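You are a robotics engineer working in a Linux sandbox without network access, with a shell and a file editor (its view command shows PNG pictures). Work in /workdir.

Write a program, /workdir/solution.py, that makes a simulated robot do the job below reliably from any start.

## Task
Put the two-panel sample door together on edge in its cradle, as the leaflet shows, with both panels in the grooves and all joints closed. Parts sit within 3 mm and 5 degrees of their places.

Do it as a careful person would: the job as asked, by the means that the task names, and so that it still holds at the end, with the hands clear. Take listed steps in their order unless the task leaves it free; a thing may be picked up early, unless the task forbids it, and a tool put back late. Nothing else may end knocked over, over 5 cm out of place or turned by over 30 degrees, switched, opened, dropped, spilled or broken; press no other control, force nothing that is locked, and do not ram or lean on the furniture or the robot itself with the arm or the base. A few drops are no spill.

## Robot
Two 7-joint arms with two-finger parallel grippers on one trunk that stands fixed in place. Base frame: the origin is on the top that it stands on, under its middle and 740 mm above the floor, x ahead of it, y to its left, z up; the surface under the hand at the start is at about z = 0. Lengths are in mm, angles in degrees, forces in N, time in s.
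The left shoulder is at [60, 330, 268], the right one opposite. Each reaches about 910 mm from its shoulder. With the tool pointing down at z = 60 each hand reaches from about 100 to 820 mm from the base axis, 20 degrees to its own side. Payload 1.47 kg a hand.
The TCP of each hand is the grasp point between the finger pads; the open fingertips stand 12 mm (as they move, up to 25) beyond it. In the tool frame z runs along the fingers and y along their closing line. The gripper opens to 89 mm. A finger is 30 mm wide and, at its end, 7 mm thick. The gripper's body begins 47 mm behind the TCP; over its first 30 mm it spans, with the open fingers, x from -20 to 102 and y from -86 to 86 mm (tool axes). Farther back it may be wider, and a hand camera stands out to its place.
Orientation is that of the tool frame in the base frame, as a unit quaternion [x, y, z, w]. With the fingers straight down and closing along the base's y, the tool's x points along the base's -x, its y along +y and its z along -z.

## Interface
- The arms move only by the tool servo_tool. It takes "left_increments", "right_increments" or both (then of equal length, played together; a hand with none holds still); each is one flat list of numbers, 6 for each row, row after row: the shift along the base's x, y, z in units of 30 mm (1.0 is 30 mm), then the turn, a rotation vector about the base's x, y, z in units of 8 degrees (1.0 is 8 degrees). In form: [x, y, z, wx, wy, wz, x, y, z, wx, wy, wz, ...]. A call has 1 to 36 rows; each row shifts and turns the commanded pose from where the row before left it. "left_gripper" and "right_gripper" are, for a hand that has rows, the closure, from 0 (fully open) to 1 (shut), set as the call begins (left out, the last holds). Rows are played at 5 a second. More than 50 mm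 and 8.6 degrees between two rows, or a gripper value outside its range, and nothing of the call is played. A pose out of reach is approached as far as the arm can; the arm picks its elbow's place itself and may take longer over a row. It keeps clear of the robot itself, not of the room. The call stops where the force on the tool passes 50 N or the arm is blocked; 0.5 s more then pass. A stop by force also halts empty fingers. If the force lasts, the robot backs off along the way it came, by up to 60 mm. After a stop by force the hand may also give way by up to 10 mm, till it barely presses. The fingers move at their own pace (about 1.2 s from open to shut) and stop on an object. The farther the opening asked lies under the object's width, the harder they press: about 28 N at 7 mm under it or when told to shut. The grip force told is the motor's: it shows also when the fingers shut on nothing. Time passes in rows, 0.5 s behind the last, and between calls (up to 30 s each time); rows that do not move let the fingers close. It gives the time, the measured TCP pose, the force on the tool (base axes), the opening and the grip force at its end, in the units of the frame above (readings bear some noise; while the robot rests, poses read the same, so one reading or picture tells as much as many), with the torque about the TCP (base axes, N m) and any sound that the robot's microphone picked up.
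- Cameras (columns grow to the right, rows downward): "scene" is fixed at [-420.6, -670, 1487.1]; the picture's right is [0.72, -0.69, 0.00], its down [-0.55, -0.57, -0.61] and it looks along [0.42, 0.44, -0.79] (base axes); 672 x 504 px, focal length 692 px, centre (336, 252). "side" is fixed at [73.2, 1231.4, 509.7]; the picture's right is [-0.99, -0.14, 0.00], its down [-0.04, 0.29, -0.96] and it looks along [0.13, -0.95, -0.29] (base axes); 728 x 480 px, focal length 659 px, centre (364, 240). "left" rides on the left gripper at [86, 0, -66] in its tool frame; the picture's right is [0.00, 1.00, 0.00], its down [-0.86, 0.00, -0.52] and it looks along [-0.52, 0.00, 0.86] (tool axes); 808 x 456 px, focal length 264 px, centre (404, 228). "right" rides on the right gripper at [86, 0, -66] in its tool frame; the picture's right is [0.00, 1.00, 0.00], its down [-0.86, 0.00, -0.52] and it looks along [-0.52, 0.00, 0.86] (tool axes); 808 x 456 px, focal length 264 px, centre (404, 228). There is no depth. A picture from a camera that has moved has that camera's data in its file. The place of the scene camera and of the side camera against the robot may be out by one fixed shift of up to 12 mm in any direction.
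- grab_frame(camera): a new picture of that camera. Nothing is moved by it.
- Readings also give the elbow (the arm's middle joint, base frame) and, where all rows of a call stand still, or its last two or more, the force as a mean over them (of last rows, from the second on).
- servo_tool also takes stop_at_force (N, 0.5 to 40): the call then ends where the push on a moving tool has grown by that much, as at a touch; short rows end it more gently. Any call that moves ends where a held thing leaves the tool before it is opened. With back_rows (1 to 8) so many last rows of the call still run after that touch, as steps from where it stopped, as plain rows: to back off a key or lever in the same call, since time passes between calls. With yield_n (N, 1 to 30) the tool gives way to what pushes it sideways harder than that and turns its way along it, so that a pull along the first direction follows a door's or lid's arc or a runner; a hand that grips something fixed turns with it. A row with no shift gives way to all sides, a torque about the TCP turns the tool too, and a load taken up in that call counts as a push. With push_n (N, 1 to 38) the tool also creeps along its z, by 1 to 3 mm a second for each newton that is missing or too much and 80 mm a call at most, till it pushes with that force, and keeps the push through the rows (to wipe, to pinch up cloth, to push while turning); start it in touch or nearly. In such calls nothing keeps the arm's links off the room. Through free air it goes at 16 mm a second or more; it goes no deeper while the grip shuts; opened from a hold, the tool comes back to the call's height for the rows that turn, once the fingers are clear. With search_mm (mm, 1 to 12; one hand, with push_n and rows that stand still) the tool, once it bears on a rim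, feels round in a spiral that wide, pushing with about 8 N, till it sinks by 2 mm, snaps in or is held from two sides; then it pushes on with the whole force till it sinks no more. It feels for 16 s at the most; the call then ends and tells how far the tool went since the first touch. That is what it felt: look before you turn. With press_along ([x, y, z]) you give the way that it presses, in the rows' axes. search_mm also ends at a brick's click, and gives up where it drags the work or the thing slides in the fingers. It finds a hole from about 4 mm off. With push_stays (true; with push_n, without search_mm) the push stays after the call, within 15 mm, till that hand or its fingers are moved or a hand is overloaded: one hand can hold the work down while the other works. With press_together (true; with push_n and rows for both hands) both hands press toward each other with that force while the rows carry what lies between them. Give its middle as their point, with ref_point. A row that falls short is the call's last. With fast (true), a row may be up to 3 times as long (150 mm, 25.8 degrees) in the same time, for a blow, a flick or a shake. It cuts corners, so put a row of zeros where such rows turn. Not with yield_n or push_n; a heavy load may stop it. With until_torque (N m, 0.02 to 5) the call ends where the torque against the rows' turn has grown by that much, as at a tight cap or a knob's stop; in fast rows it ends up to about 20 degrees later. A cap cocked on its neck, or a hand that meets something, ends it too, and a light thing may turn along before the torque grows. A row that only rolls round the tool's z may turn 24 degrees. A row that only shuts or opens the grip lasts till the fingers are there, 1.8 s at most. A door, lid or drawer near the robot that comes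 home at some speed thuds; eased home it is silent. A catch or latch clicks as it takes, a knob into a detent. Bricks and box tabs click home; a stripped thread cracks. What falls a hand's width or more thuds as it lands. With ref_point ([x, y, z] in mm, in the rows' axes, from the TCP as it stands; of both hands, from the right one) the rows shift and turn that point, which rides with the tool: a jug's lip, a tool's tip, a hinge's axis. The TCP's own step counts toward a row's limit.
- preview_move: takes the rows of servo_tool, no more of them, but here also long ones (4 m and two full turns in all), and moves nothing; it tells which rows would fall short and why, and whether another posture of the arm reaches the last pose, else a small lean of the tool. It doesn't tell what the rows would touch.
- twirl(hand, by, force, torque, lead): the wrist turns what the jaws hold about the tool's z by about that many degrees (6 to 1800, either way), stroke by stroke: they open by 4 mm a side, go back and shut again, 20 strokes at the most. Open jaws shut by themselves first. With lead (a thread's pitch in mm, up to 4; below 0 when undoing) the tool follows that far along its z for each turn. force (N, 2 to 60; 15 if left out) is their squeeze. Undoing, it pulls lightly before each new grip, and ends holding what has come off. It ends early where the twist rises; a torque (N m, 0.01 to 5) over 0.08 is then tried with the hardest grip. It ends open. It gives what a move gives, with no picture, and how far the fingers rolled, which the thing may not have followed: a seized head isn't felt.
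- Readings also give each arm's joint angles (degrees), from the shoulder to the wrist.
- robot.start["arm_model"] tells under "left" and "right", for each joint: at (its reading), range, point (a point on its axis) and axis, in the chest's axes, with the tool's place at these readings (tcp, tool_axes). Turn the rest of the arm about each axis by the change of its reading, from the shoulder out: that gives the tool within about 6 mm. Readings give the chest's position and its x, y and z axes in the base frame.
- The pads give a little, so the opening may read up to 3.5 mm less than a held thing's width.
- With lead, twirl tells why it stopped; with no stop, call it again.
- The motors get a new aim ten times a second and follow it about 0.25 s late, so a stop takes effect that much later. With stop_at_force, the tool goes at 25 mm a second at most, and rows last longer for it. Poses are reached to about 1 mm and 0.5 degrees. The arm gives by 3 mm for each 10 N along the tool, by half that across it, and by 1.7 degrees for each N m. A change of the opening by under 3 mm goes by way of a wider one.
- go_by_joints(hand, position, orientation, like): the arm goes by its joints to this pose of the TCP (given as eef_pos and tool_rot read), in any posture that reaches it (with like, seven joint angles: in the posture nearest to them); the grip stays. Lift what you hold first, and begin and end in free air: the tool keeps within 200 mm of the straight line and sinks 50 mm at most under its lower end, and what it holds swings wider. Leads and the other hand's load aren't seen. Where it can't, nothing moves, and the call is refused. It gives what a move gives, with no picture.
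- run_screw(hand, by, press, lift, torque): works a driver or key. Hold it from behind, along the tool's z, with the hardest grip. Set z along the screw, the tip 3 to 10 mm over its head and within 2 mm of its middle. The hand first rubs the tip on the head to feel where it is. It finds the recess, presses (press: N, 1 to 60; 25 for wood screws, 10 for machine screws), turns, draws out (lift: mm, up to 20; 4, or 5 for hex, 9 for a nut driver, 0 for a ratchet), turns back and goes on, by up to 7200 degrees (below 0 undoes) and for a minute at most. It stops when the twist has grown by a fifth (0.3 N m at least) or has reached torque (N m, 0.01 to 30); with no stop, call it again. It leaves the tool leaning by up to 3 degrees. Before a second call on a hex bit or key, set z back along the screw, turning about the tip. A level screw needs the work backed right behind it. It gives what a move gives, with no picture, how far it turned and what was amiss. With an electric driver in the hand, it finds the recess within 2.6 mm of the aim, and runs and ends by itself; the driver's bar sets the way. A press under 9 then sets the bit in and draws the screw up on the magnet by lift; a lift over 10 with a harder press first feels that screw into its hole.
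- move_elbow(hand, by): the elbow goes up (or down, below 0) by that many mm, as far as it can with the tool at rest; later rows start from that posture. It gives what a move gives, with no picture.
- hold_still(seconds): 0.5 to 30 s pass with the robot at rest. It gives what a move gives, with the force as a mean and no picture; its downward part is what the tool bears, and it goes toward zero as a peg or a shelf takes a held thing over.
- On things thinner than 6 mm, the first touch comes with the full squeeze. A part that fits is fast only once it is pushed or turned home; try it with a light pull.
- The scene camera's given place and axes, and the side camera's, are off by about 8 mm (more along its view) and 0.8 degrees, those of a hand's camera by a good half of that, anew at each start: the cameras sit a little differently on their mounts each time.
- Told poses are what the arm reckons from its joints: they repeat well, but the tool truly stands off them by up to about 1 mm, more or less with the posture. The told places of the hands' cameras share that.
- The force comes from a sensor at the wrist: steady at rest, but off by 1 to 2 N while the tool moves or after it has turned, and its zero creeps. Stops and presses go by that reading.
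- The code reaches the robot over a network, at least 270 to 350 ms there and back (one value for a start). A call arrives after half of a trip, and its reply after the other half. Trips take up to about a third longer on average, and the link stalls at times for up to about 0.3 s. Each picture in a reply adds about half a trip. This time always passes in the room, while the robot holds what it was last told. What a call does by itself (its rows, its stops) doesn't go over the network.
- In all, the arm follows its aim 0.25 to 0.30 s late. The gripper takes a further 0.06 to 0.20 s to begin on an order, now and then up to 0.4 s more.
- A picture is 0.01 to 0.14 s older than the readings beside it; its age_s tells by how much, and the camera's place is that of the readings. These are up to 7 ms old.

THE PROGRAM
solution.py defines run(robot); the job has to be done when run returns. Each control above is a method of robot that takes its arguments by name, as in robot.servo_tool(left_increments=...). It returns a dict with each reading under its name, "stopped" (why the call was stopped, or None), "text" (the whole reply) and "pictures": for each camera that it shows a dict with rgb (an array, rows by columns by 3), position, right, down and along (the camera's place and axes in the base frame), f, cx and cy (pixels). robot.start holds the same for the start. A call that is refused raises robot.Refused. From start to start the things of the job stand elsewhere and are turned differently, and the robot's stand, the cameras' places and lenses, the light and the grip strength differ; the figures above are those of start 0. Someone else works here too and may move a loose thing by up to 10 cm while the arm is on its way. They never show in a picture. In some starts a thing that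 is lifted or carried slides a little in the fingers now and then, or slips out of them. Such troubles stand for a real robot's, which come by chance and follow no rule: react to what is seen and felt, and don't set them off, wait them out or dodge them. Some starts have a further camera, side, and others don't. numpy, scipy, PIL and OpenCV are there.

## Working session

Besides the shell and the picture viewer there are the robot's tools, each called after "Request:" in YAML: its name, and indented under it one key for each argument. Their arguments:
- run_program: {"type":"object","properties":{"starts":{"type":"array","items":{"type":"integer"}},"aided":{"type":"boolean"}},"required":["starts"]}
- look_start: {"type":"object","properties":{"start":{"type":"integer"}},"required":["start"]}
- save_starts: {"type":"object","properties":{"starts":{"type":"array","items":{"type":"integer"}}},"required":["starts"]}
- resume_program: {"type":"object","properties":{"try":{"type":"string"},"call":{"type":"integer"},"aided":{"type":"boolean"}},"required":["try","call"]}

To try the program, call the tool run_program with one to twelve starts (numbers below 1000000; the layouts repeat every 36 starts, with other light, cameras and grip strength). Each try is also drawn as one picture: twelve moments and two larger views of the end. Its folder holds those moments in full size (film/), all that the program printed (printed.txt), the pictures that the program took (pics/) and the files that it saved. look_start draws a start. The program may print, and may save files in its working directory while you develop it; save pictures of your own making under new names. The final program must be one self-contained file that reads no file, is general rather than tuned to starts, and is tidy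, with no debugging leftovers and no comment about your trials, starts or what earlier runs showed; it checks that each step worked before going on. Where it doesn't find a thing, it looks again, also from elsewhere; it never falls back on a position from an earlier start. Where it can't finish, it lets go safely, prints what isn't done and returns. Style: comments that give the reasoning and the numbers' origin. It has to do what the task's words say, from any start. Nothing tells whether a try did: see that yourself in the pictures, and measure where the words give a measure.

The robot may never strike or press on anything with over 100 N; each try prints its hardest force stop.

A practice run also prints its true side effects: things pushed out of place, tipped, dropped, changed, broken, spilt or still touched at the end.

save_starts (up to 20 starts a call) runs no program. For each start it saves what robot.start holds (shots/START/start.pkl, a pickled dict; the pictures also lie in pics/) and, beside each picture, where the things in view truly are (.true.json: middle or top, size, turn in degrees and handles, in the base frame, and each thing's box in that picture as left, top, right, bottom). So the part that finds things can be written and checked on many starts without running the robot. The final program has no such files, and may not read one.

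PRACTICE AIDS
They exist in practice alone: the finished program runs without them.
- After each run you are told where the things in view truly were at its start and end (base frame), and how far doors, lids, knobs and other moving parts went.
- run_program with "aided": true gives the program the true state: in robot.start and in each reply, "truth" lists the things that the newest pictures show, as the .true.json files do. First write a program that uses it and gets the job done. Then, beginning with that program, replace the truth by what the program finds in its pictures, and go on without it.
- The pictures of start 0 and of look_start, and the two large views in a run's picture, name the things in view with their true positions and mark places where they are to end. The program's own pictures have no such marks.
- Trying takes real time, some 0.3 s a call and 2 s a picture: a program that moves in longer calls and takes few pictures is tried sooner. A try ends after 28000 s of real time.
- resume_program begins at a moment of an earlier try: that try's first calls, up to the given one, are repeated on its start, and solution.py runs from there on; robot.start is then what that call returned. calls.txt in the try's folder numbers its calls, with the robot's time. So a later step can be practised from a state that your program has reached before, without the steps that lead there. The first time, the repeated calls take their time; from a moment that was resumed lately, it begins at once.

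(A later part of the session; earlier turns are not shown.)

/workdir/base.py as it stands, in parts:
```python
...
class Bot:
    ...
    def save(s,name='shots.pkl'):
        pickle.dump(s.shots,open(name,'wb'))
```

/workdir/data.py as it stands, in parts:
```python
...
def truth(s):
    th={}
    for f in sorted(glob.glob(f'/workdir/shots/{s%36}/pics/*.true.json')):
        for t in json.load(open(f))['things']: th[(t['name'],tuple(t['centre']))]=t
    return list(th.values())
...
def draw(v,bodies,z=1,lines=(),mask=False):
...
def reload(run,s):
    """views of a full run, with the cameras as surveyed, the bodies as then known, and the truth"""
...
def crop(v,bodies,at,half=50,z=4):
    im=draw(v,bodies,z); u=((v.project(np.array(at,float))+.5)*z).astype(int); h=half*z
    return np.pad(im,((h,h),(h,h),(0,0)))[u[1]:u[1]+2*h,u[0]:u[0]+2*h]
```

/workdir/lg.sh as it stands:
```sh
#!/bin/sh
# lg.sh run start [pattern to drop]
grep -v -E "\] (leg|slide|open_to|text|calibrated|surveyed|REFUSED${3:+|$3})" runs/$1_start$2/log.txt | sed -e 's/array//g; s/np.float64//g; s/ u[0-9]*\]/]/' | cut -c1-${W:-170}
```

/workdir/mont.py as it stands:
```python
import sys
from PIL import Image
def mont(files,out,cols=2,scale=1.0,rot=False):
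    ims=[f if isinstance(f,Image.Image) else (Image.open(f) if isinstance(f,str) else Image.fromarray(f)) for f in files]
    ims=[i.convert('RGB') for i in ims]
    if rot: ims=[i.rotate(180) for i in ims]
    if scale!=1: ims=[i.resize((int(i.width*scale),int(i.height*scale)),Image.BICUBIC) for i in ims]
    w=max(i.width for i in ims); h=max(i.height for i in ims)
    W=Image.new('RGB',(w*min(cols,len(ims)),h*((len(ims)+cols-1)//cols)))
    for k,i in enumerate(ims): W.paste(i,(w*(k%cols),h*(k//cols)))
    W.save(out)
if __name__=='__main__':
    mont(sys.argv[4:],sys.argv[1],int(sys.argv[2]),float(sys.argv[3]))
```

```bash
cd /workdir; W=150 ./lg.sh 014 11; tail -12 meas/mock.txt | cut -c1-200
```

```text
[c56 p15 t127] doubt panel [ 319.07 -350.35 78.28] 1 30 63 [ 0.44 0.12 0.01 0.01 -0.02 -0.04]
[c63 p17 t142] doubt panel [ 319.07 -350.35 78.28] 1 26 69 [ 0.05 -0.04 0. 0. -0. -0.04]
[c70 p19 t154] recheck rail 2 [536.05 -4.8 8.95] (([ 0.95, 0.25, 0.74, 0.16, -0.03, 0.06]), (0.85))
[c77 p21 t168] recheck rail 2 [571.43 213.75 8.64] (([0.8 , 0.8 , 1.42, 0.39, 1.01, 0.01]), (0.83))
[c80 p22 t173] doubt rail [478.54 385.37 8.49] 1 97 217 [ 0.27 0.46 0.6 0.05 -0.02 0.01]
[c83 p23 t181] recheck rail 2 [478.54 385.37 8.49] (([ 0.55, 0.65, 1.51, -0.8 , -0.64, 0. ]), (0.8))
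[c83 p23 t181] grooves (([537., -5., 10.]), ([ 1. , -0.22])) (([572., 215., 10.]), ([-0.32, 1. ])) (([479., 386., 10.]), ([1., 1.]))
[c83 p23 t181] == advance bottom stile stile [159.08 65.65 22.31] wanted t 181.40
[c90 p25 t199] recheck stile 2 [159.08 65.65 22.31] (([ 0.55, 0.84, 1.1 , 0.14, -0.77, -0.02]), (0.9))
[c90 p25 t199] pick right cost 0.88 tcp [ 0. 6.47 16.5 ] z [ 0. -0.26 -0.97] width 19.00 43.00 43.00
[c104 p27 t236] watcher [2.6, 2.6, 2.7, 3.2, 3.3, 3.6, 4.4, 6.9]
[c111 p29 t249] doubt panel [ 319.07 -350.35 78.28] 1 29 65 [ 0.35 -0.3 0.15 -0. -0.03 -0.04]
[c111 p29 t249] held 2 moved [ 0.17 -0.96 -1.23 -0.01 0.07 -0.09] share 0.83 left [0.08 0.29 0.12 0.06 0.01 0.01] [ 0.01 -0.2 0.22 0.02 0.05 0.01] [ 0
[c113 p29 t256] inserted [-0.03 0.48 -0.18 -0.02 0.17 0.05]
[c119 p31 t263] doubt panel [ 319.07 -350.35 78.28] 1 30 65 [ 0.37 -0.31 0.15 -0. -0.02 -0.04]
[c119 p31 t263] seated [-0. 0.29 -0.17 -0.04 0.19 -0.08] ((701.1436524570793), 753)
[c119 p31 t263] == advance middle rail twin [479.09 386.03 10. ] wanted t 263.30
[c128 p33 t284] recheck twin 2 [479.09 386.03 10. ] (([-0.21, -0.03, -0.16, 0.14, 0.11, 0.04]), (0.79))
[c128 p33 t284] pick left cost 3.66 tcp [19.4 0. -0.67] z [-0.87 0. 0.5 ] width 45.00 69.00 69.00
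[c138 p35 t310] watcher [2.8, 2.8, 2.8, 2.8, 2.8, 2.8, 3.0, 4.3]
[c144 p37 t320] held 2 moved [-1.21 0.12 -0.36 -0.01 -0.03 -0. ] share 0.78 left [0.14 0.09 0.18 0.01 0.08 0.01] [-0.01 0.12 -0.13 0.05 -0.02 0.01] [-
[c146 p37 t325] inserted [ 0.3 0.33 -0.84 0.04 0.34 -0.16]
[c152 p39 t333] seated [-0.22 0.21 -0.86 -0.06 0.22 0.25] ((453.0986953281955), 487)
[c152 p39 t333] == advance right end rail endrail [536.99 -4.55 9.69] wanted t 333.10
[c162 p41 t352] recheck endrail 2 [536.99 -4.55 9.69] (([-0.17, 0.26, -0. , 0.2 , -0.03, -0.03]), (0.81))
[c162 p41 t352] pick right cost 6.07 tcp [-18.37 0. -5.53] z [0.71 0. 0.71] width 45.00 69.00 69.00
[c185 p43 t399] watcher [2.7, 2.9, 3.0, 3.2, 3.5, 3.5, 3.9, 4.4]
[c192 p45 t410] held 2 moved [ 0.6 -0.63 0.6 0. -0.07 -0.02] share 0.81 left [0.21 0.09 0.21 0.01 0.11 0.01] [-0.08 -0.17 -0. -0.01 -0.02 -0.06] [ 0.1
[c194 p45 t416] inserted [ 0.25 0.38 -0.02 -0.27 0.32 0.22]
[c200 p47 t423] seated [-0.25 0.5 -0.53 -0.09 0.1 -0.68] ((382.1067543980066), 415)
[c200 p47 t423] == advance left end rail endrail [572.22 214.55 10.05] wanted t 423.80
[c210 p49 t443] recheck endrail 2 [572.22 214.55 10.05] (([-0.12, 0.13, -0.78, 0.02, -0.16, -0.02]), (0.84))
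[c210 p49 t443] pick left cost 3.49 tcp [19.4 0. -0.67] z [-0.87 0. 0.5 ] width 45.00 69.00 69.00
[c222 p51 t467] watcher [2.9, 3.1, 3.1, 3.3, 3.6, 4.3, 4.4, 5.7]
[c230 p53 t482] held 2 moved [-0.91 0.47 0.02 0.05 -0.23 -0.15] share 0.83 left [0.25 0.1 0.27 0.01 0.14 0.01] [ 0.01 -0.21 -0.31 0.01 -0. -0. ] [-0.3
[c232 p53 t488] inserted [ 0.44 0.23 -0.1 0.31 0.01 -0.17]
[c238 p55 t496] seated [ 0.28 0.29 0.12 -0.01 0.17 0.32] ((315.4318951317928), 378)
[c238 p55 t496] == advance left panel panel [ 388.91 -349.78 78.04] wanted t 496.00
[c253 p57 t521] doubt panel [ 319.07 -350.35 78.28] 1 50 118 [-0.49 -0.3 -0.31 -0.01 -0.1 -0. ]
[c253 p57 t521] doubt endrail [ 324.1 -177.11 121.43] 1 38 136 [ 0.44 -0.1 0.16 0. 0.01 0.01]
[c253 p57 t521] recheck panel 2 [ 388.91 -349.78 78.04] None
[c253 p57 t521] FORGET panel [ 388.91 -349.78 78.04]
[c253 p57 t521] TROUBLE a part is no longer where it was
[c271 p62 t558] searched [([ 324.1 , -177.11])] ('panel', ([ 319.1, -350.4, 78.3])) ('stile', ([324.3, -29.8, 34.3])) ('stile', ([ 254.2, -209.2, 22.5
[c274 p63 t565] doubt panel [ 388.36 -350.79 76.76] 1 74 152 [-0.05 -0.06 -0.08 0.01 -0.03 -0.03]
[c283 p66 t582] doubt panel [ 388.36 -350.79 76.76] 1 75 152 [ 0.2 0.27 -0.05 -0.01 -0.01 -0.02]
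[c286 p67 t588] searched [([ 388.91, -349.78])] ('panel', ([ 319.1, -350.4, 78.3])) ('stile', ([324.3, -29.8, 34.3])) ('stile', ([ 254.2, -209.2, 22.5
[c286 p67 t588] == advance left panel panel [ 319.07 -350.35 78.28] wanted t 588.20
[c292 p69 t604] recheck panel 2 [ 319.07 -350.35 78.28] (([ 0.15, -0.1 , 0.12, -0.09, 0.19, -0.14]), (0.87))
[c292 p69 t604] pick left cost 2.33 tcp [ 0. -16.23 48.26] z [ 0. 0.26 -0.97] width 6.00 30.00 30.00
[c299 p70 t622] doubt panel [ 388.36 -350.79 76.76] 1 41 120 [-0.17 -0.15 -0.09 0.02 -0.03 -0.01]
[c302 p71 t628] doubt panel [ 319.22 -350.46 78.39] 1 20 52 [-0.32 0.01 0.01 -0. -0.04 0.02]
[c302 p71 t628] doubt panel [ 388.36 -350.79 76.76] 1 42 96 [-0.18 -0.4 -0.38 -0. -0.05 -0.02]
[c302 p71 t628] doubt panel [ 319.22 -350.46 78.39] 1 20 52 [-0.32 0.01 0.01 -0. -0.04 0.02]
[c307 p71 t640] watcher [2.4, 2.7, 2.7, 3.1, 3.3, 3.4, 3.4, 3.8]
[c315 p73 t656] held 2 moved [-0.04 0.34 -1.37 -0.03 0.01 -0. ] share 0.87 left [0.09 0.3 0.31 0.16 0.01 0.01] [-0.05 -0.04 -0.02 0.01 0.12 0.06] [-0.
[c318 p73 t674] inserted [ 0.75 -0.69 -0.63 -0.23 -0.05 0.16]
[c324 p75 t681] doubt endrail [324.6 117.68 122.05] 1 75 151 [ 0.03 0.04 -0.15 0.02 0.01 0.01]
[c324 p75 t681] seated [-0.7 0.59 0.22 -0.06 0.63 0.22] ((102.50450492552228), 113)
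[c339 p79 t709] doubt panel [ 388.36 -350.79 76.76] 1 73 152 [-0.01 0.01 -0.05 -0. -0.02 -0.04]
[c342 p80 t715] searched [([ 388.36, -350.79])] ('panel', ([323.6, 44.2, 121.2])) ('stile', ([324.3, -29.8, 34.3])) ('stile', ([ 254.2, -209.2, 22.5])
[c342 p80 t715] == advance right panel panel [ 388.36 -350.79 76.76] wanted t 715.40
[c349 p82 t728] recheck panel 2 [ 388.36 -350.79 76.76] (([0.7 , 0.25, 1.66, 0.1 , 0.41, 0.06]), (0.83))
[c349 p82 t728] pick right cost 0.96 tcp [ 0. 9.86 36.85] z [ 0. -0. -1.] width 6.00 30.00 30.00
[c362 p84 t756] watcher [2.5, 2.7, 2.9, 3.2, 3.6, 3.6, 3.6, 4.0]
[c369 p86 t769] held 2 moved [-0.08 2.07 -0.95 0.06 -0.03 0.01] share 0.81 left [0.09 0.34 0.29 0.24 0.01 0.01] [ 0.07 0.17 0.06 -0.07 -0.1 -0.03] [-0
[c372 p86 t787] inserted [ 0.46 0.16 -0.93 -0.1 0.22 -0.07]
[c378 p88 t794] seated [-0.18 -0.27 0.25 0.11 0.53 -0.18] ((88.66325412667663), 101)
[c378 p88 t794] == advance top stile stile [ 254.22 -209.22 22.55] wanted t 794.80
[c395 p90 t828] recheck stile 2 [ 254.22 -209.22 22.55] (([ 0.44, -0.55, 0.34, 0.02, -0.68, -0.1 ]), (0.97))
[c395 p90 t828] pick left cost 1.00 tcp [ 0. 16.06 -9.7 ] z [0. 0. 1.] width 19.00 33.00 43.00
[c412 p92 t868] watcher [2.8, 3.3, 3.3, 3.3, 3.5, 3.5, 3.8, 3.9]
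[c419 p94 t879] held 2 moved [ -0.24 -11.49 -1.02 0.12 0.01 -0.01] share 0.86 left [0.1 6. 0.29 0.09 0.01 0.01] [ 0.16 0.24 -0.39 -0.01 0. 0. ] [ 0.05
[c424 p96 t884] held 2 moved [ 0.61 -1.19 0.34 -0.08 0.01 0.15] share 0.88 left [0.1 6. 0.3 0.09 0.01 0.01] [-0.05 0.1 -0.16 -0.02 0.02 -0.03] [-0.08 
[c426 p96 t889] inserted [ 0.72 -0.54 16.76 -0.32 0.1 -0.03]
[c431 p98 t894] held 2 moved [ -0.22 -19.01 0.21 -1.34 -0.09 -0.15] share 0.88 left [0.1 3.25 0.29 0.08 0.01 0.01] [-0.08 0.13 -0.2 -0.01 0.01 -0.03] 
[c436 p100 t900] held 2 moved [-0.07 -3.06 -0.04 0.05 0.08 0.03] share 0.88 left [0.1 6. 0.29 0.09 0.01 0.01] [-0.11 0.18 -0.28 -0.01 0. -0.01] [-0. -
[c438 p100 t905] inserted [ 0.26 -0.36 12.69 -0.07 -0.31 0.17]
[c443 p102 t910] held 2 moved [-0.05 0.1 -0.1 0.04 -0.01 -0.01] share 0.90 left [0.1 6. 0.29 0.08 0.01 0.01] [-0.07 0.19 -0.29 -0. 0.01 -0.01] [-0.02 
[c445 p102 t915] inserted [ 0.01 -0.27 12.6 -0.04 -0.16 0.16]
[c450 p104 t919] doubt endrail [324.6 117.68 122.05] 1 30 90 [ 0.25 0.37 -0.01 0.01 -0.01 0.01]
[c450 p104 t919] held 2 moved [ -0.01 -10.78 0.15 0.04 0.01 0.01] share 0.90 left [0.1 6. 0.29 0.08 0.01 0.01] [-0.07 0.13 -0.2 -0.01 0.01 -0.01] [-0.
[c455 p106 t925] doubt endrail [324.6 117.68 122.05] 1 33 90 [ 0.26 0.36 -0.02 0.01 -0.01 0.01]
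[c455 p106 t925] held 2 moved [ 0.15 -9.53 0.16 0.01 -0. -0.01] share 0.90 left [0.1 6. 0.29 0.08 0.01 0.01] [-0.06 0.18 -0.29 -0.01 0.01 -0.02] [-0. 
[c460 p108 t931] doubt endrail [324.6 117.68 122.05] 1 32 90 [ 0.28 0.35 -0.04 0.01 -0.01 0.01]
[c460 p108 t931] held 2 moved [ -0.09 -10.21 -0.22 0.05 -0.01 -0.05] share 0.87 left [0.1 6. 0.28 0.08 0.01 0.01] [ 0.12 0.24 -0.37 0. 0.01 -0. ] [ 0.
[c461 p108 t933] TROUBLE the top stile doesn't go in
[c479 p110 t972] doubt panel [ 324.16 -104.13 121.21] 1 5 55 [-0.09 -0.01 -0.05 0. -0.01 -0. ]
[c488 p113 t991] doubt stile [ 254.66 -209.77 22.88] 1 1 59 [ 0. 0. -0. 0. 0. 0.]
[c488 p113 t991] doubt stile [ 254.66 -209.77 22.88] 4 31 132 [ 0.35 0.05 0.08 0.02 0.02 -0.1 ]
[c488 p113 t991] FORGET stile [ 254.66 -209.77 22.88]
[c488 p113 t991] doubt panel [ 324.16 -104.13 121.21] 5 101 210 [-0.36 0.03 0.12 0. -0.05 0.01]
[c488 p113 t991] searched [([324.6 , 117.68])] ('panel', ([323.6, 44.2, 121.2])) ('stile', ([324.3, -29.8, 34.3])) ('endrail', ([ 324.1, -177.1, 121.4
[c505 p118 t1029] searched [([ 254.66, -209.77])] ('panel', ([323.6, 44.2, 121.2])) ('stile', ([324.3, -29.8, 34.3])) ('endrail', ([ 324.1, -177.1, 12
[c505 p118 t1029] == advance top stile stile [-34.22 161.64 93.76] wanted t 1029.50
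[c509 p119 t1038] doubt stile [-34.22 161.64 93.76] 1 22 210 [ 0.03 0. -0.03 -0.02 0. -0.01]
[c509 p119 t1038] NO PATH right [64.2, -6.9, 18.9, 129.7, 35.9, 53.1, 35.9] [23.3, -39.5, 100.1, 121.7, -12.6, 54.6, 32.0] [-71.9, -30.0, -1.9, 109.9,
[c509 p119 t1038] NO PATH right [64.2, -6.9, 18.9, 129.7, 35.9, 53.1, 35.9] [23.3, -42.0, 99.3, 112.1, -8.6, 63.3, 28.0] [-71.9, -30.0, -1.9, 109.9, -
[c516 p120 t1055] doubt twin [324.1 -29.9 121.09] 1 22 51 [ 0.02 0.04 0.02 0. -0. -0. ]
[c516 p120 t1055] doubt stile [-34.22 161.64 93.76] 1 0 107 [0. 0. 0. 0. 0. 0.]
[c516 p120 t1055] recheck stile 2 [-34.22 161.64 93.76] None
[c516 p120 t1055] FORGET stile [-34.22 161.64 93.76]
[c516 p120 t1055] TROUBLE a part is no longer where it was
[c539 p125 t1109] searched [([-34.22, 161.64])] ('panel', ([323.6, 44.2, 121.2])) ('stile', ([324.3, -29.8, 34.3])) ('endrail', ([ 324.1, -177.1, 121.
[c539 p125 t1109] == advance top stile stile [ 251.56 -143.43 24.38] wanted t 1109.00
[c545 p127 t1123] recheck stile 2 [ 251.56 -143.43 24.38] (([ 1.25, -0.5 , -1.55, -0.15, 0.57, -0.16]), (0.93))
[c545 p127 t1123] pick left cost 1.85 tcp [ 0. 48.17 -9.7 ] z [0. 0. 1.] width 19.00 27.00 43.00
[c559 p129 t1155] watcher [2.6, 2.8, 3.3, 3.3, 3.4, 3.5, 4.4, 6.0]
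[c566 p131 t1166] held 2 moved [-0.04 -0.5 -0.85 -0.26 0.02 -0.03] share 0.81 left [0.1 0.46 0.3 0.09 0.01 0.01] [ 0.09 0.28 -0.46 -0.01 0.02 -0.03] [
[c568 p131 t1172] inserted [ 0.9 -0.18 -0.07 0.01 -0.06 0.13]
[c574 p133 t1179] doubt endrail [324.6 117.68 122.05] 1 54 119 [ 0.3 0.38 -0.05 0.01 -0.01 0.01]
[c574 p133 t1179] seated [-0.53 -0.55 -0.49 -0.07 1.25 0.06] ((273.3454939394287), 290)
15: 7/7 t664 pics80 picks7 cpu104 nopath1 nowatch0   
16: 7/7 t706 pics82 picks7 cpu75 nopath4 nowatch0   
17: 6/7 t757 pics90 picks8 cpu106 nopath17 nowatch0  ['the left arm finds no clear way', 'the left arm finds no clear way', 'the right arm finds no clear way', 'the left arm finds no clear way'] 
18: 7/7 t736 pics89 picks8 cpu83 nopath0 nowatch0   
19: 1/7 t766 pics150 picks1 cpu34 nopath0 nowatch0  ['the middle rail is nowhere to be seen', 'the middle rail is nowhere to be seen', 'the middle rail is nowhere to be seen', 'the middle rail is nowh
20: 7/7 t798 pics92 picks7 cpu128 nopath23 nowatch0  ['a part is no longer where it was'] 
21: 0/7 t186 pics32 picks0 cpu28 nopath0 nowatch0  ['a part lies where no grasp gets it', 'a part lies where no grasp gets it', 'a part lies where no grasp gets it', 'a part lies where no grasp gets i
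22: 7/7 t644 pics80 picks7 cpu71 nopath0 nowatch0   
23: 7/7 t740 pics87 picks8 cpu120 nopath3 nowatch0   
24: 7/7 t626 pics78 picks7 cpu77 nopath3 nowatch0   
25: 1/7 t313 pics54 picks1 cpu177 nopath0 nowatch0  ['a part lies where no grasp gets it', 'a part lies where no grasp gets it', 'a part lies where no grasp gets it', 'a part lies where no grasp gets 
26: 6/7 t869 pics98 picks9 cpu138 nopath22 nowatch0  ['the right arm finds no clear way', 'the right arm finds no clear way', 'the right arm finds no clear way', 'the left arm finds no clear way'] 
```

```bash
cd /workdir; W=150 ./lg.sh 014 12 "held|watcher|recheck"; grep -n -B6 -A6 "stopped on its way" runs/014_start3/log.txt | cut -c1-330 | head -40
```

```text
[c48 p13 t108] no look at [325.08 470.39 0.06] [-0.11 0.56 0.82]
[c81 p22 t180] grooves (([179., 496., 10.]), ([1., 1.])) (([461., 613., 10.]), ([ 1. , -0.15])) (([575., 695., 10.]), ([-0.27, 1. ]))
[c81 p22 t180] == advance bottom stile stile [111.58 716.87 22.15] wanted t 180.00
[c87 p24 t193] pick left cost 1.03 tcp [ 0. -6.47 16.5 ] z [ 0. 0.26 -0.97] width 19.00 43.00 43.00
[c107 p28 t242] inserted [-0.19 -0.13 -0.94 -0.17 0.15 0.02]
[c113 p30 t248] seated [ 0.45 -0.49 0.04 0.01 -0.38 0.04] ((641.3555006305835), 703)
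[c113 p30 t248] == advance middle rail twin [178.59 495.5 9.83] wanted t 248.50
[c124 p32 t274] pick left cost 4.15 tcp [18.37 0. 49.73] z [-0.71 0. -0.71] width 45.00 69.00 69.00
[c147 p36 t324] inserted [ 0.49 0.11 19.73 -0.04 0.07 -0.18]
[c154 p38 t335] inserted [ 0.61 0.44 -1.12 0.01 0.03 -0.07]
[c160 p40 t341] seated [-0.7 -0.1 -0.03 0.03 0.6 0.94] ((460.77850718119015), 519)
[c160 p40 t341] == advance right end rail endrail [460.81 613.17 10.04] wanted t 341.90
[c171 p42 t364] pick left cost 1.59 tcp [-15.37 0. -0. ] z [1. 0. 0.] width 45.00 53.00 69.00
[c203 p49 t430] searched [([190. , 700.39])] ('panel', ([321.2, 150.5, 78.9])) ('panel', ([390.5, 150.2, 78.8])) ('stile', ([325.7, 470. , 34.6])) ('s
[c203 p49 t430] == advance right end rail endrail [190. 700.39 9.5 ] wanted t 430.30
[c209 p51 t444] pick left cost 7.32 tcp [-16.21 0. -20.3 ] z [0.5 0. 0.87] width 45.00 69.00 69.00
[c233 p55 t492] inserted [ 1.07 0.19 19.6 0.02 0.07 0.03]
[c240 p57 t501] inserted [ 0.34 0.12 19.37 0.13 -0.22 0.01]
[c247 p59 t509] inserted [ 0.28 0.17 19.47 0.13 -0.04 0. ]
[c254 p61 t518] inserted [ 0.12 -0.07 19.5 -0. 0.19 -0.08]
[c261 p63 t527] inserted [ 0.19 0.26 19.3 0. 0.08 -0.08]
[c268 p65 t535] inserted [ 0.41 0.09 20.19 0.14 -0.27 0. ]
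[c275 p67 t546] inserted [-0.21 -0.04 -0.87 -0.03 -0.03 -0.19]
[c281 p69 t552] seated [ 0. -0.28 -0.08 0.03 0.11 1.17] ((262.7486872672738), 309)
[c281 p69 t552] == advance left end rail endrail [574.67 695.5 10.04] wanted t 552.90
[c295 p71 t578] pick left cost 4.84 tcp [18.37 0. -5.53] z [-0.71 0. 0.71] width 45.00 69.00 69.00
[c304 p73 t593] doubt endrail [574.07 694.71 9.88] 1 9 107 [ 0.04 -0.05 -0.02 -0. 0. -0. ]
[c304 p73 t593] doubt endrail [574.07 694.71 9.88] 1 9 107 [ 0.04 -0.05 -0.02 -0. 0. -0. ]
[c304 p73 t593] FORGET endrail [574.07 694.71 9.88]
[c304 p73 t593] TROUBLE a part is no longer where it was
[c322 p78 t625] searched [([574.07, 694.71])] ('panel', ([321.2, 150.5, 78.9])) ('panel', ([390.5, 150.2, 78.8])) ('stile', ([325.7, 470. , 34.6])) ('
[c328 p80 t635] grooves (([324., 470., 122.]), ([9., 9.])) (([325., 323., 122.]), ([-9., 9.])) (([614., 787., 10.]), ([ 1. , -0.28]))
[c328 p80 t635] == advance left end rail endrail [614.1 786.57 10.11] wanted t 635.70
[c333 p82 t643] pick left cost 4.71 tcp [-18.37 0. 5.53] z [ 0.71 0. -0.71] width 45.00 69.00 69.00
[c354 p86 t686] inserted [ 0.8 0.23 1.12 0.05 -0.05 0.02]
[c360 p88 t693] seated [-0.13 -0.25 -0.39 -0.08 0.07 0.44] ((319.3570328535798), 383)
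[c360 p88 t693] == advance left panel panel [321.17 150.48 78.88] wanted t 693.40
[c371 p90 t714] pick left cost 1.29 tcp [ 0. -16.23 48.26] z [ 0. 0.26 -0.97] width 6.00 30.00 30.00
[c398 p94 t784] inserted [ 0.48 -0.04 -0.65 0.25 0.24 -0.12]
[c404 p96 t791] seated [ 0.27 -0.53 0.9 0.01 0.44 -0.11] ((75.61672480456087), 109)
[c404 p96 t791] == advance right panel panel [390.54 150.16 78.8 ] wanted t 791.10
[c413 p98 t807] pick left cost 1.50 tcp [ 0. 19.72 36.85] z [ 0. -0. -1.] width 6.00 30.00 30.00
[c438 p102 t873] inserted [ 0.72 -0.32 -0.47 0.16 -0.02 0.08]
[c444 p104 t880] seated [ 0.6 -1.1 0.84 0.04 -0.06 0.19] ((80.95376895360523), 95)
[c444 p104 t880] == advance top stile stile [230.76 231. 22.19] wanted t 880.10
[c453 p105 t896] doubt endrail [325.4 322.7 121.98] 1 39 80 [-0.06 0.16 0.04 0.01 0.01 -0.01]
[c456 p106 t905] pick left cost 2.21 tcp [ 0. -76.72 -21.65] z [0. 0.5 0.87] width 19.00 43.00 43.00
[c479 p110 t956] inserted [ 0.81 -0.25 0.63 -0.19 0.12 0.08]
[c485 p112 t962] seated [ 0. -0.61 -0.31 0.08 -0.1 0.19] ((393.41570045561707), 409)
191-[c279 p66 t591 u82] slide left [-0.5 0.1 70. 0. 0. 0. ] left [ 0.2 -0.4 0.6 -0. 0.1 0. ] F [ 0. -0.1 -0.6] open 45.20
192-[c280 p66 t593 u82] leg left [309. 278. 171.] [ -4. 7. -33. 148. -130. -67. -15.] off 1 open 33.20
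193-[c280 p66 t593 u82] TROUBLE a part has slipped out of the fingers
194-[c280 p66 t593 u82] FORGET endrail [315.93 271.53 154.56]
195-[c281 p66 t595 u83] text {} t: 595.9 left_eef_pos: [308.7, 278.6, 170.7] left_tool_rot: [-0.464, 0.785, -0.382, -0.15] left_wrist_force: [0.2, 0.1, 0.0] left_torque: [-0.02, 0.03, -0.01] left_opening: 33.2 left_grip_force: 0.1 left_joint angles: [-4.1, 6.8, -33.0, 147.9, -130.1, -66.5, -
196-[c281 p66 t595 u83] leg left [556. 296. 295.] [ 11. -19. -9. 143. -66. 13. -79.] off 80 open 33.20 stopped (left hand): the held thing left the tool; the commanded pose is now the measured one
197:[c281 p66 t595 u83] TROUBLE the left arm was stopped on its way
198-[c282 p66 t599 u84] leg left [604. 382. 267.] [ 7. -7. -17. 135. -66. 8. -11.] off 2 open 33.20
199-[c283 p66 t601 u84] leg left [401. 226. 314.] [ 19. -20. -1. 122. -2. 83. -8.] off 0 open 33.20
200-[c286 p67 t606 u85] leg left [375. 352. 313.] [ 6. -33. -13. 132. 2. 80. 24.] off 0 open 33.20
201-[c289 p68 t613 u87] leg left [279. 361. 314.] [ -2. -51. -7. 142. -0. 90. 116.] off 1 open 33.20
202-[c292 p69 t622 u89] leg left [215. 223. 308.] [ 69. -55. -8. 144. -20. 101. -144.] off 0 open 33.20
203-[c295 p70 t628 u90] leg left [318. 170. 312.] [ 47. -26. -11. 126. -6. 90. -80.] off 0 open 33.20
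```

```bash
cd /workdir; awk '/c22[6-9] |c2[3-7][0-9] |c28[01] |c14[2-9] |c15[0-4] /' runs/014_start12/log.txt | grep -v -E "text|leg" | sed -e 's/array//g; s/np.float64//g; s/ u[0-9]*\]/]/' | cut -c1-230
```

```text
[c145 p36 t320] held 2 moved [ 2.12 0.42 -1.42 0.07 -0.17 -0.15] share 0.78 left [0.21 0.1 0.27 0.01 0.13 0.01] [-0.03 -0.29 -0.24 0.04 0.01 0.03] [ 0.01 -0.21 -0.12 0.04 0.01 0.01]
[c146 p36 t322] slide left [-2. -0.3 1.4 -0.1 0.2 0.2] left [ 0.5 -0.3 -0. -0.1 -0.1 0.2] F [ 0.3 0.3 -0.5] open 44.90
[c147 p36 t324] slide left [ 0. 0. -37. 0. 0. 0.] left [ -0.5 -0.1 -23.7 0. -0.1 0.2] F [ 0.1 -0.8 0.8] open 44.90 stopped in row 8 (left hand): the force on the tool changed by as much as was asked; the commanded pose now lies on
[c147 p36 t324] inserted [ 0.49 0.11 19.73 -0.04 0.07 -0.18]
[c148 p36 t326] slide left [ 0. 0. 13.3 0. 0. 0. ] left [ 0.3 -0.1 0.6 -0.1 -0.1 0.2] F [-0.4 -0.8 -1.1] open 44.90
[c152 p38 t329] held 2 moved [-0.27 0.04 0.01 -0.05 0.21 0.16] share 0.80 left [0.21 0.1 0.28 0.01 0.13 0.01] [ 0.03 -0.42 -0.05 0.05 0.02 0.05] [ 0. -0.22 -0.11 0.04 0.01 0.02]
[c153 p38 t331] slide left [ 0.1 -0.1 0. 0. -0.2 -0.2] left [ 0.2 -0.4 0.8 -0.1 0.2 -0. ] F [-0.2 -0.3 -0.8] open 44.90
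[c154 p38 t335] slide left [ 0. 0. -37. -0. 0. 0.] left [-0.6 -0.4 -2.9 -0. -0. 0.1] F [0.7 0. 1.2] open 44.90 stopped in row 15 (left hand): the force on the tool changed by as much as was asked; the commanded pose now lies on th
[c154 p38 t335] inserted [ 0.61 0.44 -1.12 0.01 0.03 -0.07]
[c227 p53 t485] slide left [ -0.6 -0. -33.3 0. -0. 0. ] left [ 0.6 -0.3 0.3 -0. -0.1 -0. ] F [-0.3 0.6 -0.9] open 44.90
[c231 p55 t488] held 2 moved [-1.46 -0.01 -1.48 -0.02 1.82 0. ] share 0.75 left [0.21 0.09 0.25 0.01 0.15 0.01] [-0.1 -0.33 0.01 0.01 0.05 -0.01] [ 0.03 -0.04 0.13 0.05 0.08 -0.01]
[c232 p55 t489] slide left [ 0.8 0. 2. 0. -1.8 -0. ] left [ 0.2 -0.1 0.5 -0.1 -0.1 -0. ] F [ 0. -0.1 -1. ] open 44.90
[c233 p55 t492] slide left [ 0. 0. -37. 0. 0. 0.] left [ -1.1 -0.2 -23.6 -0. -0.1 -0. ] F [0. 0.2 1.2] open 44.90 stopped in row 8 (left hand): the force on the tool changed by as much as was asked; the commanded pose now lies on 
[c233 p55 t492] inserted [ 1.07 0.19 19.6 0.02 0.07 0.03]
[c234 p55 t493] slide left [ 0. 0. 13.4 0. 0. 0. ] left [-0.1 -0.4 0.2 -0.1 0. -0. ] F [ 0.1 0.2 -0.2] open 44.90
[c238 p57 t496] held 2 moved [-0.26 0.03 -0.28 0.01 -0.18 0. ] share 0.77 left [0.21 0.09 0.25 0.01 0.15 0.01] [-0.08 -0.39 -0.17 0.05 0.02 -0.03] [-0.01 -0.04 0.21 0.04 0.06 0. ]
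[c239 p57 t498] slide left [ 0.3 -0. 0.2 -0. 0.2 -0. ] left [ 0.2 -0.3 0.5 -0.1 0.1 -0. ] F [ 0.2 0.3 -0.3] open 44.90
[c240 p57 t501] slide left [ 0. 0. -37. 0. 0. 0.] left [ -0.3 -0.1 -23.4 -0.1 0.2 -0. ] F [0. 0.3 1. ] open 44.90 stopped in row 8 (left hand): the force on the tool changed by as much as was asked; the commanded pose now lies on 
[c240 p57 t501] inserted [ 0.34 0.12 19.37 0.13 -0.22 0.01]
[c241 p57 t502] slide left [ 0. 0. 13.6 0. 0. 0. ] left [-0. -0.2 0.1 -0.1 -0. -0. ] F [-0.4 -0.2 -1. ] open 44.90
[c245 p59 t505] held 2 moved [-0.08 -0.1 0.24 0.11 -0.19 -0.03] share 0.75 left [0.22 0.09 0.25 0.01 0.17 0.01] [-0.07 -0.27 -0.1 0.03 0.02 -0. ] [ 0.06 -0.17 0.31 0.03 0.02 0.01]
[c246 p59 t507] slide left [ 0.2 0.2 -0.3 -0.1 0.2 0. ] left [ 0.2 -0.2 0.1 -0.1 0.2 -0. ] F [-0.5 0. -1.1] open 44.90
[c247 p59 t509] slide left [ 0. 0. -37. 0. 0. 0.] left [ -0.3 -0.2 -23.5 -0.1 0. -0. ] F [0. 0.6 1.6] open 44.90 stopped in row 9 (left hand): the force on the tool changed by as much as was asked; the commanded pose now lies on t
[c247 p59 t509] inserted [ 0.28 0.17 19.47 0.13 -0.04 0. ]
[c248 p59 t510] slide left [ 0. 0. 13.5 0. 0. 0. ] left [ 0.3 0.1 0.1 -0.1 0.2 0.1] F [ 0.5 0.1 -0.2] open 44.90
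[c252 p61 t514] held 2 moved [ 0.25 0.13 0.1 -0.13 0.23 -0.08] share 0.74 left [0.21 0.09 0.23 0.01 0.15 0.01] [-0.03 -0.37 -0.16 0.05 0.02 0.01] [ 0.07 -0.02 0.15 0.03 0.05 0.01]
[c253 p61 t515] slide left [-0.3 -0.2 -0. 0.1 -0.2 0.1] left [ 0.1 -0.1 0.2 0. -0.1 0.1] F [ 0.5 0. -0.2] open 44.90
[c254 p61 t518] slide left [ 0. 0. -37. 0. 0. 0.] left [ -0.1 0.1 -23.5 0. -0.2 0.1] F [0.1 0.8 1.3] open 44.90 stopped in row 8 (left hand): the force on the tool changed by as much as was asked; the commanded pose now lies on th
[c254 p61 t518] inserted [ 0.12 -0.07 19.5 -0. 0.19 -0.08]
[c255 p61 t519] slide left [ 0. 0. 13.5 0. 0. 0. ] left [ 0.2 0.1 0.7 0. -0.1 0.2] F [-0.1 0.6 -0.6] open 44.90
[c259 p63 t522] held 2 moved [ 0.06 -0.17 0.6 0. 0.01 0. ] share 0.77 left [0.21 0.09 0.24 0.01 0.15 0.01] [-0.11 -0.34 0.1 0.02 0.03 -0. ] [ 0.09 0.01 0.06 0.03 0.04 -0. ]
[c260 p63 t524] slide left [-0.1 0.2 -0.6 -0. -0. -0. ] left [ 0.1 0.2 0.2 -0. -0.1 0.1] F [ 0.1 0.7 -0.6] open 44.90
[c261 p63 t527] slide left [ 0. 0. -37. 0. 0. 0.] left [ -0.2 -0.3 -23.3 -0. -0.1 0.1] F [-0.1 -0.2 -0.2] open 44.90 stopped in row 8 (left hand): the force on the tool changed by as much as was asked; the commanded pose now lies 
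[c261 p63 t527] inserted [ 0.19 0.26 19.3 0. 0.08 -0.08]
[c262 p63 t528] slide left [ 0. 0. 13.7 0. 0. 0. ] left [ 0.6 -0.4 -0.8 -0. -0.1 0.1] F [-0.2 -0.1 -0.5] open 44.90
[c266 p65 t531] held 2 moved [ 0.17 0.01 -0.07 0.02 0.15 0.11] share 0.73 left [0.21 0.09 0.23 0.01 0.15 0.01] [-0.06 -0.39 -0.13 0.05 -0.01 -0. ] [-0.04 0.01 0.18 0.05 0.07 -0. ]
[c267 p65 t533] slide left [-0.2 -0. 0.1 -0. -0.1 -0.1] left [ 0.4 -0.4 -0.5 -0. -0.2 -0. ] F [-0.2 -0.1 -0.5] open 44.90
[c268 p65 t535] slide left [ 0. 0. -37. 0. 0. 0.] left [ -0.4 -0.1 -24.2 -0.1 0.3 -0. ] F [ 0.7 -0.2 0.7] open 44.90 stopped in row 8 (left hand): the force on the tool changed by as much as was asked; the commanded pose now lies 
[c268 p65 t535] inserted [ 0.41 0.09 20.19 0.14 -0.27 0. ]
[c269 p65 t537] slide left [ 0. 0. 12.8 0. 0. 0. ] left [ 0.4 -0.2 0.3 -0.1 0.3 0.1] F [ 0.1 -0.3 0. ] open 44.90
[c273 p67 t540] held 2 moved [ 0.02 0.29 0.1 -0.03 -0.12 -0.11] share 0.76 left [0.22 0.09 0.23 0.01 0.16 0.01] [ 0.02 -0.42 -0.21 0.05 0.02 -0.01] [-0. -0. 0.15 0.04 0.06 0. ]
[c274 p67 t541] slide left [ 0. -0.3 -0.1 0. 0.1 0.1] left [ 0.4 -0.5 0.3 -0.1 0.3 0.1] F [ 0. -0.4 -0.4] open 44.90
[c275 p67 t546] slide left [ 0. 0. -37. 0. 0. 0.] left [ 0.2 0. -3.1 0. 0. 0.2] F [-1.2 0. 1.2] open 44.90 stopped in row 15 (left hand): the force on the tool changed by as much as was asked; the commanded pose now lies on the ro
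[c275 p67 t546] inserted [-0.21 -0.04 -0.87 -0.03 -0.03 -0.19]
[c276 p67 t547] open_to 69.00 -> 69.30 grip 0.0 F [ 0.2 -0.1 0.1]
[c277 p67 t549] slide left [ 0. -0. 70. 0. 0. 0.] left [ 0.2 -0.4 -0.2 0. 0. 0.2] F [0.3 0.6 0.3] open 69.30
[c281 p69 t552] seated [ 0. -0.28 -0.08 0.03 0.11 1.17] ((262.7486872672738), 309)
[c281 p69 t552] == advance left end rail endrail [574.67 695.5 10.04] wanted t 552.90
```

```bash
cd /workdir; cat data.py
```

```text
import os; os.environ['OFFLINE']='1'; os.environ.setdefault('OMP_NUM_THREADS','1'); os.environ.setdefault('OPENBLAS_NUM_THREADS','1')
import glob,json,pickle,time,sys
from PIL import Image
from lib import *
from mont import mont
cv2.setNumThreads(1)
def records(d):
    out=[]
    with open(d+'/record.pkl','rb') as f:
        while True:
            try: out.append(pickle.load(f))
            except EOFError: return out
def survey_dir(s): return sorted(glob.glob(f'/workdir/runs/00[6-9]_start{s}'))[0]
def load(d):
    R=records(d); st=R[0][1]
    cams={h:Camera(R[0][2][h],pose(st[h+'_eef_pos'],Rotation.from_quat(st[h+'_tool_rot']).as_matrix())) for h in ('left','right')}
    files=[f for f in sorted(glob.glob(d+'/pics/*.png')) if '000_' not in f and ('left' in f or 'right' in f)]
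    views=[]
    for r,f in zip([r for r in R if r[0]=='view'],files):
        p=dict(r[2]); p['rgb']=np.array(Image.open(f).convert('RGB'))
        v=View(cams[r[1]],p,r[3]); v.state=r[4]; v.file=f; v.hand=r[1]; views.append(v)
    return cams,views,R
def truth(s):
    th={}
    for f in sorted(glob.glob(f'/workdir/shots/{s%36}/pics/*.true.json')):
        for t in json.load(open(f))['things']: th[(t['name'],tuple(t['centre']))]=t
    return list(th.values())
def true_cradle(s):
    p=max([t['centre'] for t in truth(s) if 'primed' in t['name']])
    return np.array([round((p[0]-65)/25)*25,round((p[1]+320)/10)*10,0.])
def draw(v,bodies,z=1,lines=(),mask=False):
    im=cv2.resize(v.rgb,None,fx=z,fy=z,interpolation=cv2.INTER_CUBIC)
    if mask: im[cv2.resize(v.usable.astype(np.uint8),None,fx=z,fy=z)==0,1]=160
    for b in bodies:
        for u in v.project(b.points()[v.visible(b,bodies)]):
            cv2.circle(im,tuple(int(round(x)) for x in (u+.5)*z-.5),0 if z<2 else 1,(255,0,0),-1)
    for l in lines:
        u=((v.project(l)+.5)*z-.5).clip(-1e4,1e4).round().astype(int)
        cv2.line(im,tuple(u[0].tolist()),tuple(u[1].tolist()),(255,0,255),1)
    return im
import re
SH={v:k for k,v in NAMES.items()}
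def reload(run,s):
    """views of a full run, with the cameras as surveyed, the bodies as then known, and the truth"""
    d=f'/workdir/runs/{run}_start{s}'; cams,views,R=load(d)
    line=[l for l in open(d+'/log.txt') if 'surveyed' in l][0]
    for h,m in zip(('left','right'),re.findall(r'array\(\[(.*?)\]\)',line)):
        cams[h].error=np.array(eval(m)); cams[h].table_warmth=np.median([np.percentile(v.warmth,15) for v in views[:12] if v.hand==h])
    T={r[1]:r[2] for r in R if r[0]=='truth'}
    for i,(v,r) in enumerate(zip(views,[r for r in R if r[0]=='view'])):
        v.bodies=[Body(SH[n],p) for n,p in r[5]]; v.truth=T.get(i)
    return cams,views
def crop(v,bodies,at,half=50,z=4):
    im=draw(v,bodies,z); u=((v.project(np.array(at,float))+.5)*z).astype(int); h=half*z
    return np.pad(im,((h,h),(h,h),(0,0)))[u[1]:u[1]+2*h,u[0]:u[0]+2*h]
```

```bash
cd /workdir; cat > x.py <<'E'
from data import *
cams,views=reload('014',11)
ims=[draw(views[i],views[i].bodies) for i in (93,94)]
cams,views=reload('014',12)
ims+=[draw(views[i],views[i].bodies) for i in (56,57)]
Image.fromarray(np.vstack([np.hstack(ims[:2]),np.hstack(ims[2:])])).save('v/a.png')
for i in (30,35,37,54,56,58,60,62,64,66,68):
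    print(i,[(t['name'][:12],t['centre'],t.get('turn'),t.get('tilt')) for t in views[i].truth if abs(t['centre'][0]-325)<6 and t['centre'][1]>300 and (t['centre'][2]>130 or i in(30,68))])
print(views[56].truth[0])
E
python3 x.py
```

```text
30 [('grooved door', [325.0, 470.0, 35.0], None, 0)]
35 [('twin-grooved', [325.0, 470.0, 154.0], None, 180)]
37 [('twin-grooved', [323.0, 470.0, 156.0], None, 180)]
54 [('door end rai', [324.0, 323.0, 155.0], None, 0)]
56 [('door end rai', [326.0, 323.0, 156.0], None, 2)]
58 [('door end rai', [326.0, 323.0, 156.0], None, 1)]
60 [('door end rai', [326.0, 323.0, 156.0], None, 1)]
62 [('door end rai', [326.0, 322.0, 156.0], None, 1)]
64 [('door end rai', [325.0, 323.0, 157.0], None, 0)]
66 [('door end rai', [326.0, 323.0, 156.0], None, 1)]
68 [('grooved door', [325.0, 470.0, 35.0], None, 0), ('twin-grooved', [325.0, 470.0, 122.0], None, 180), ('door end rai', [326.0, 322.0, 122.0], None, 0)]
{'name': 'grooved door stile', 'centre': [325.0, 470.0, 35.0], 'size': [340.0, 19.0, 45.0], 'yaw': -90.0, 'tilt': 0, 'foot_top_z': [12.0, 57.0]}
```

View /workdir/v/a.png

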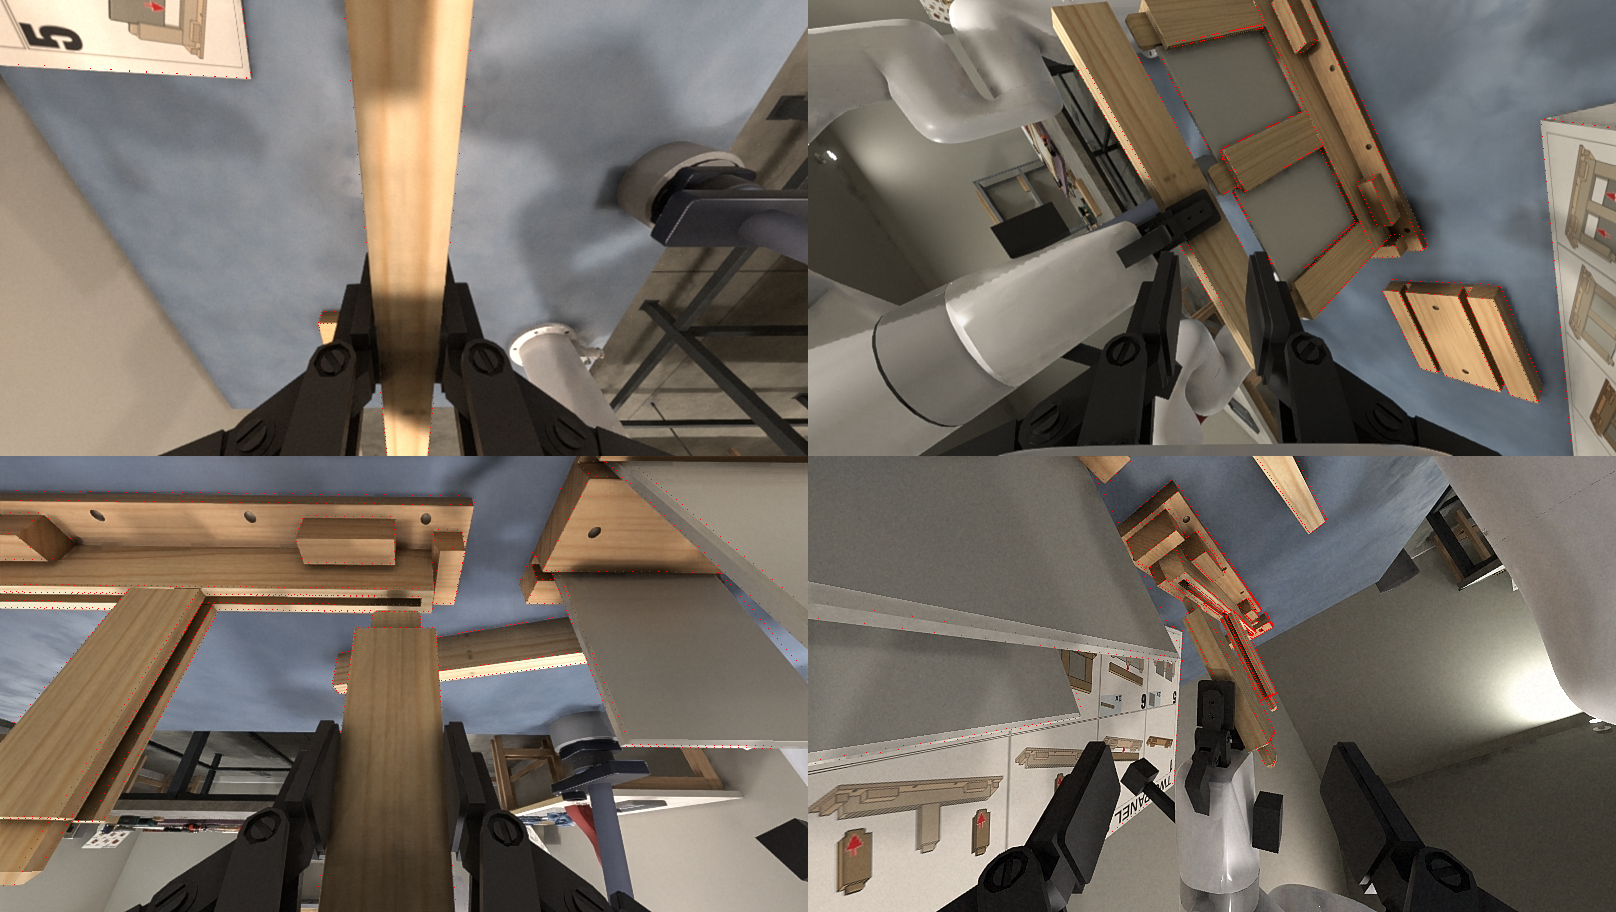

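```bash
cd /workdir; cat > x.py <<'E'
from data import *
cams,views=reload('014',11)
a=draw(views[94],views[94].bodies,mask=True)
cams,views=reload('014',12)
b=draw(views[57],views[57].bodies,mask=True)
c=[crop(views[i],views[i].bodies,(325,322,100),half=100,z=4) for i in (56,57)]
Image.fromarray(np.vstack([np.hstack([a,b])[:,:1600],np.hstack(c)])).save('v/a.png')
E
python3 x.py
```

```text
(no output)
```

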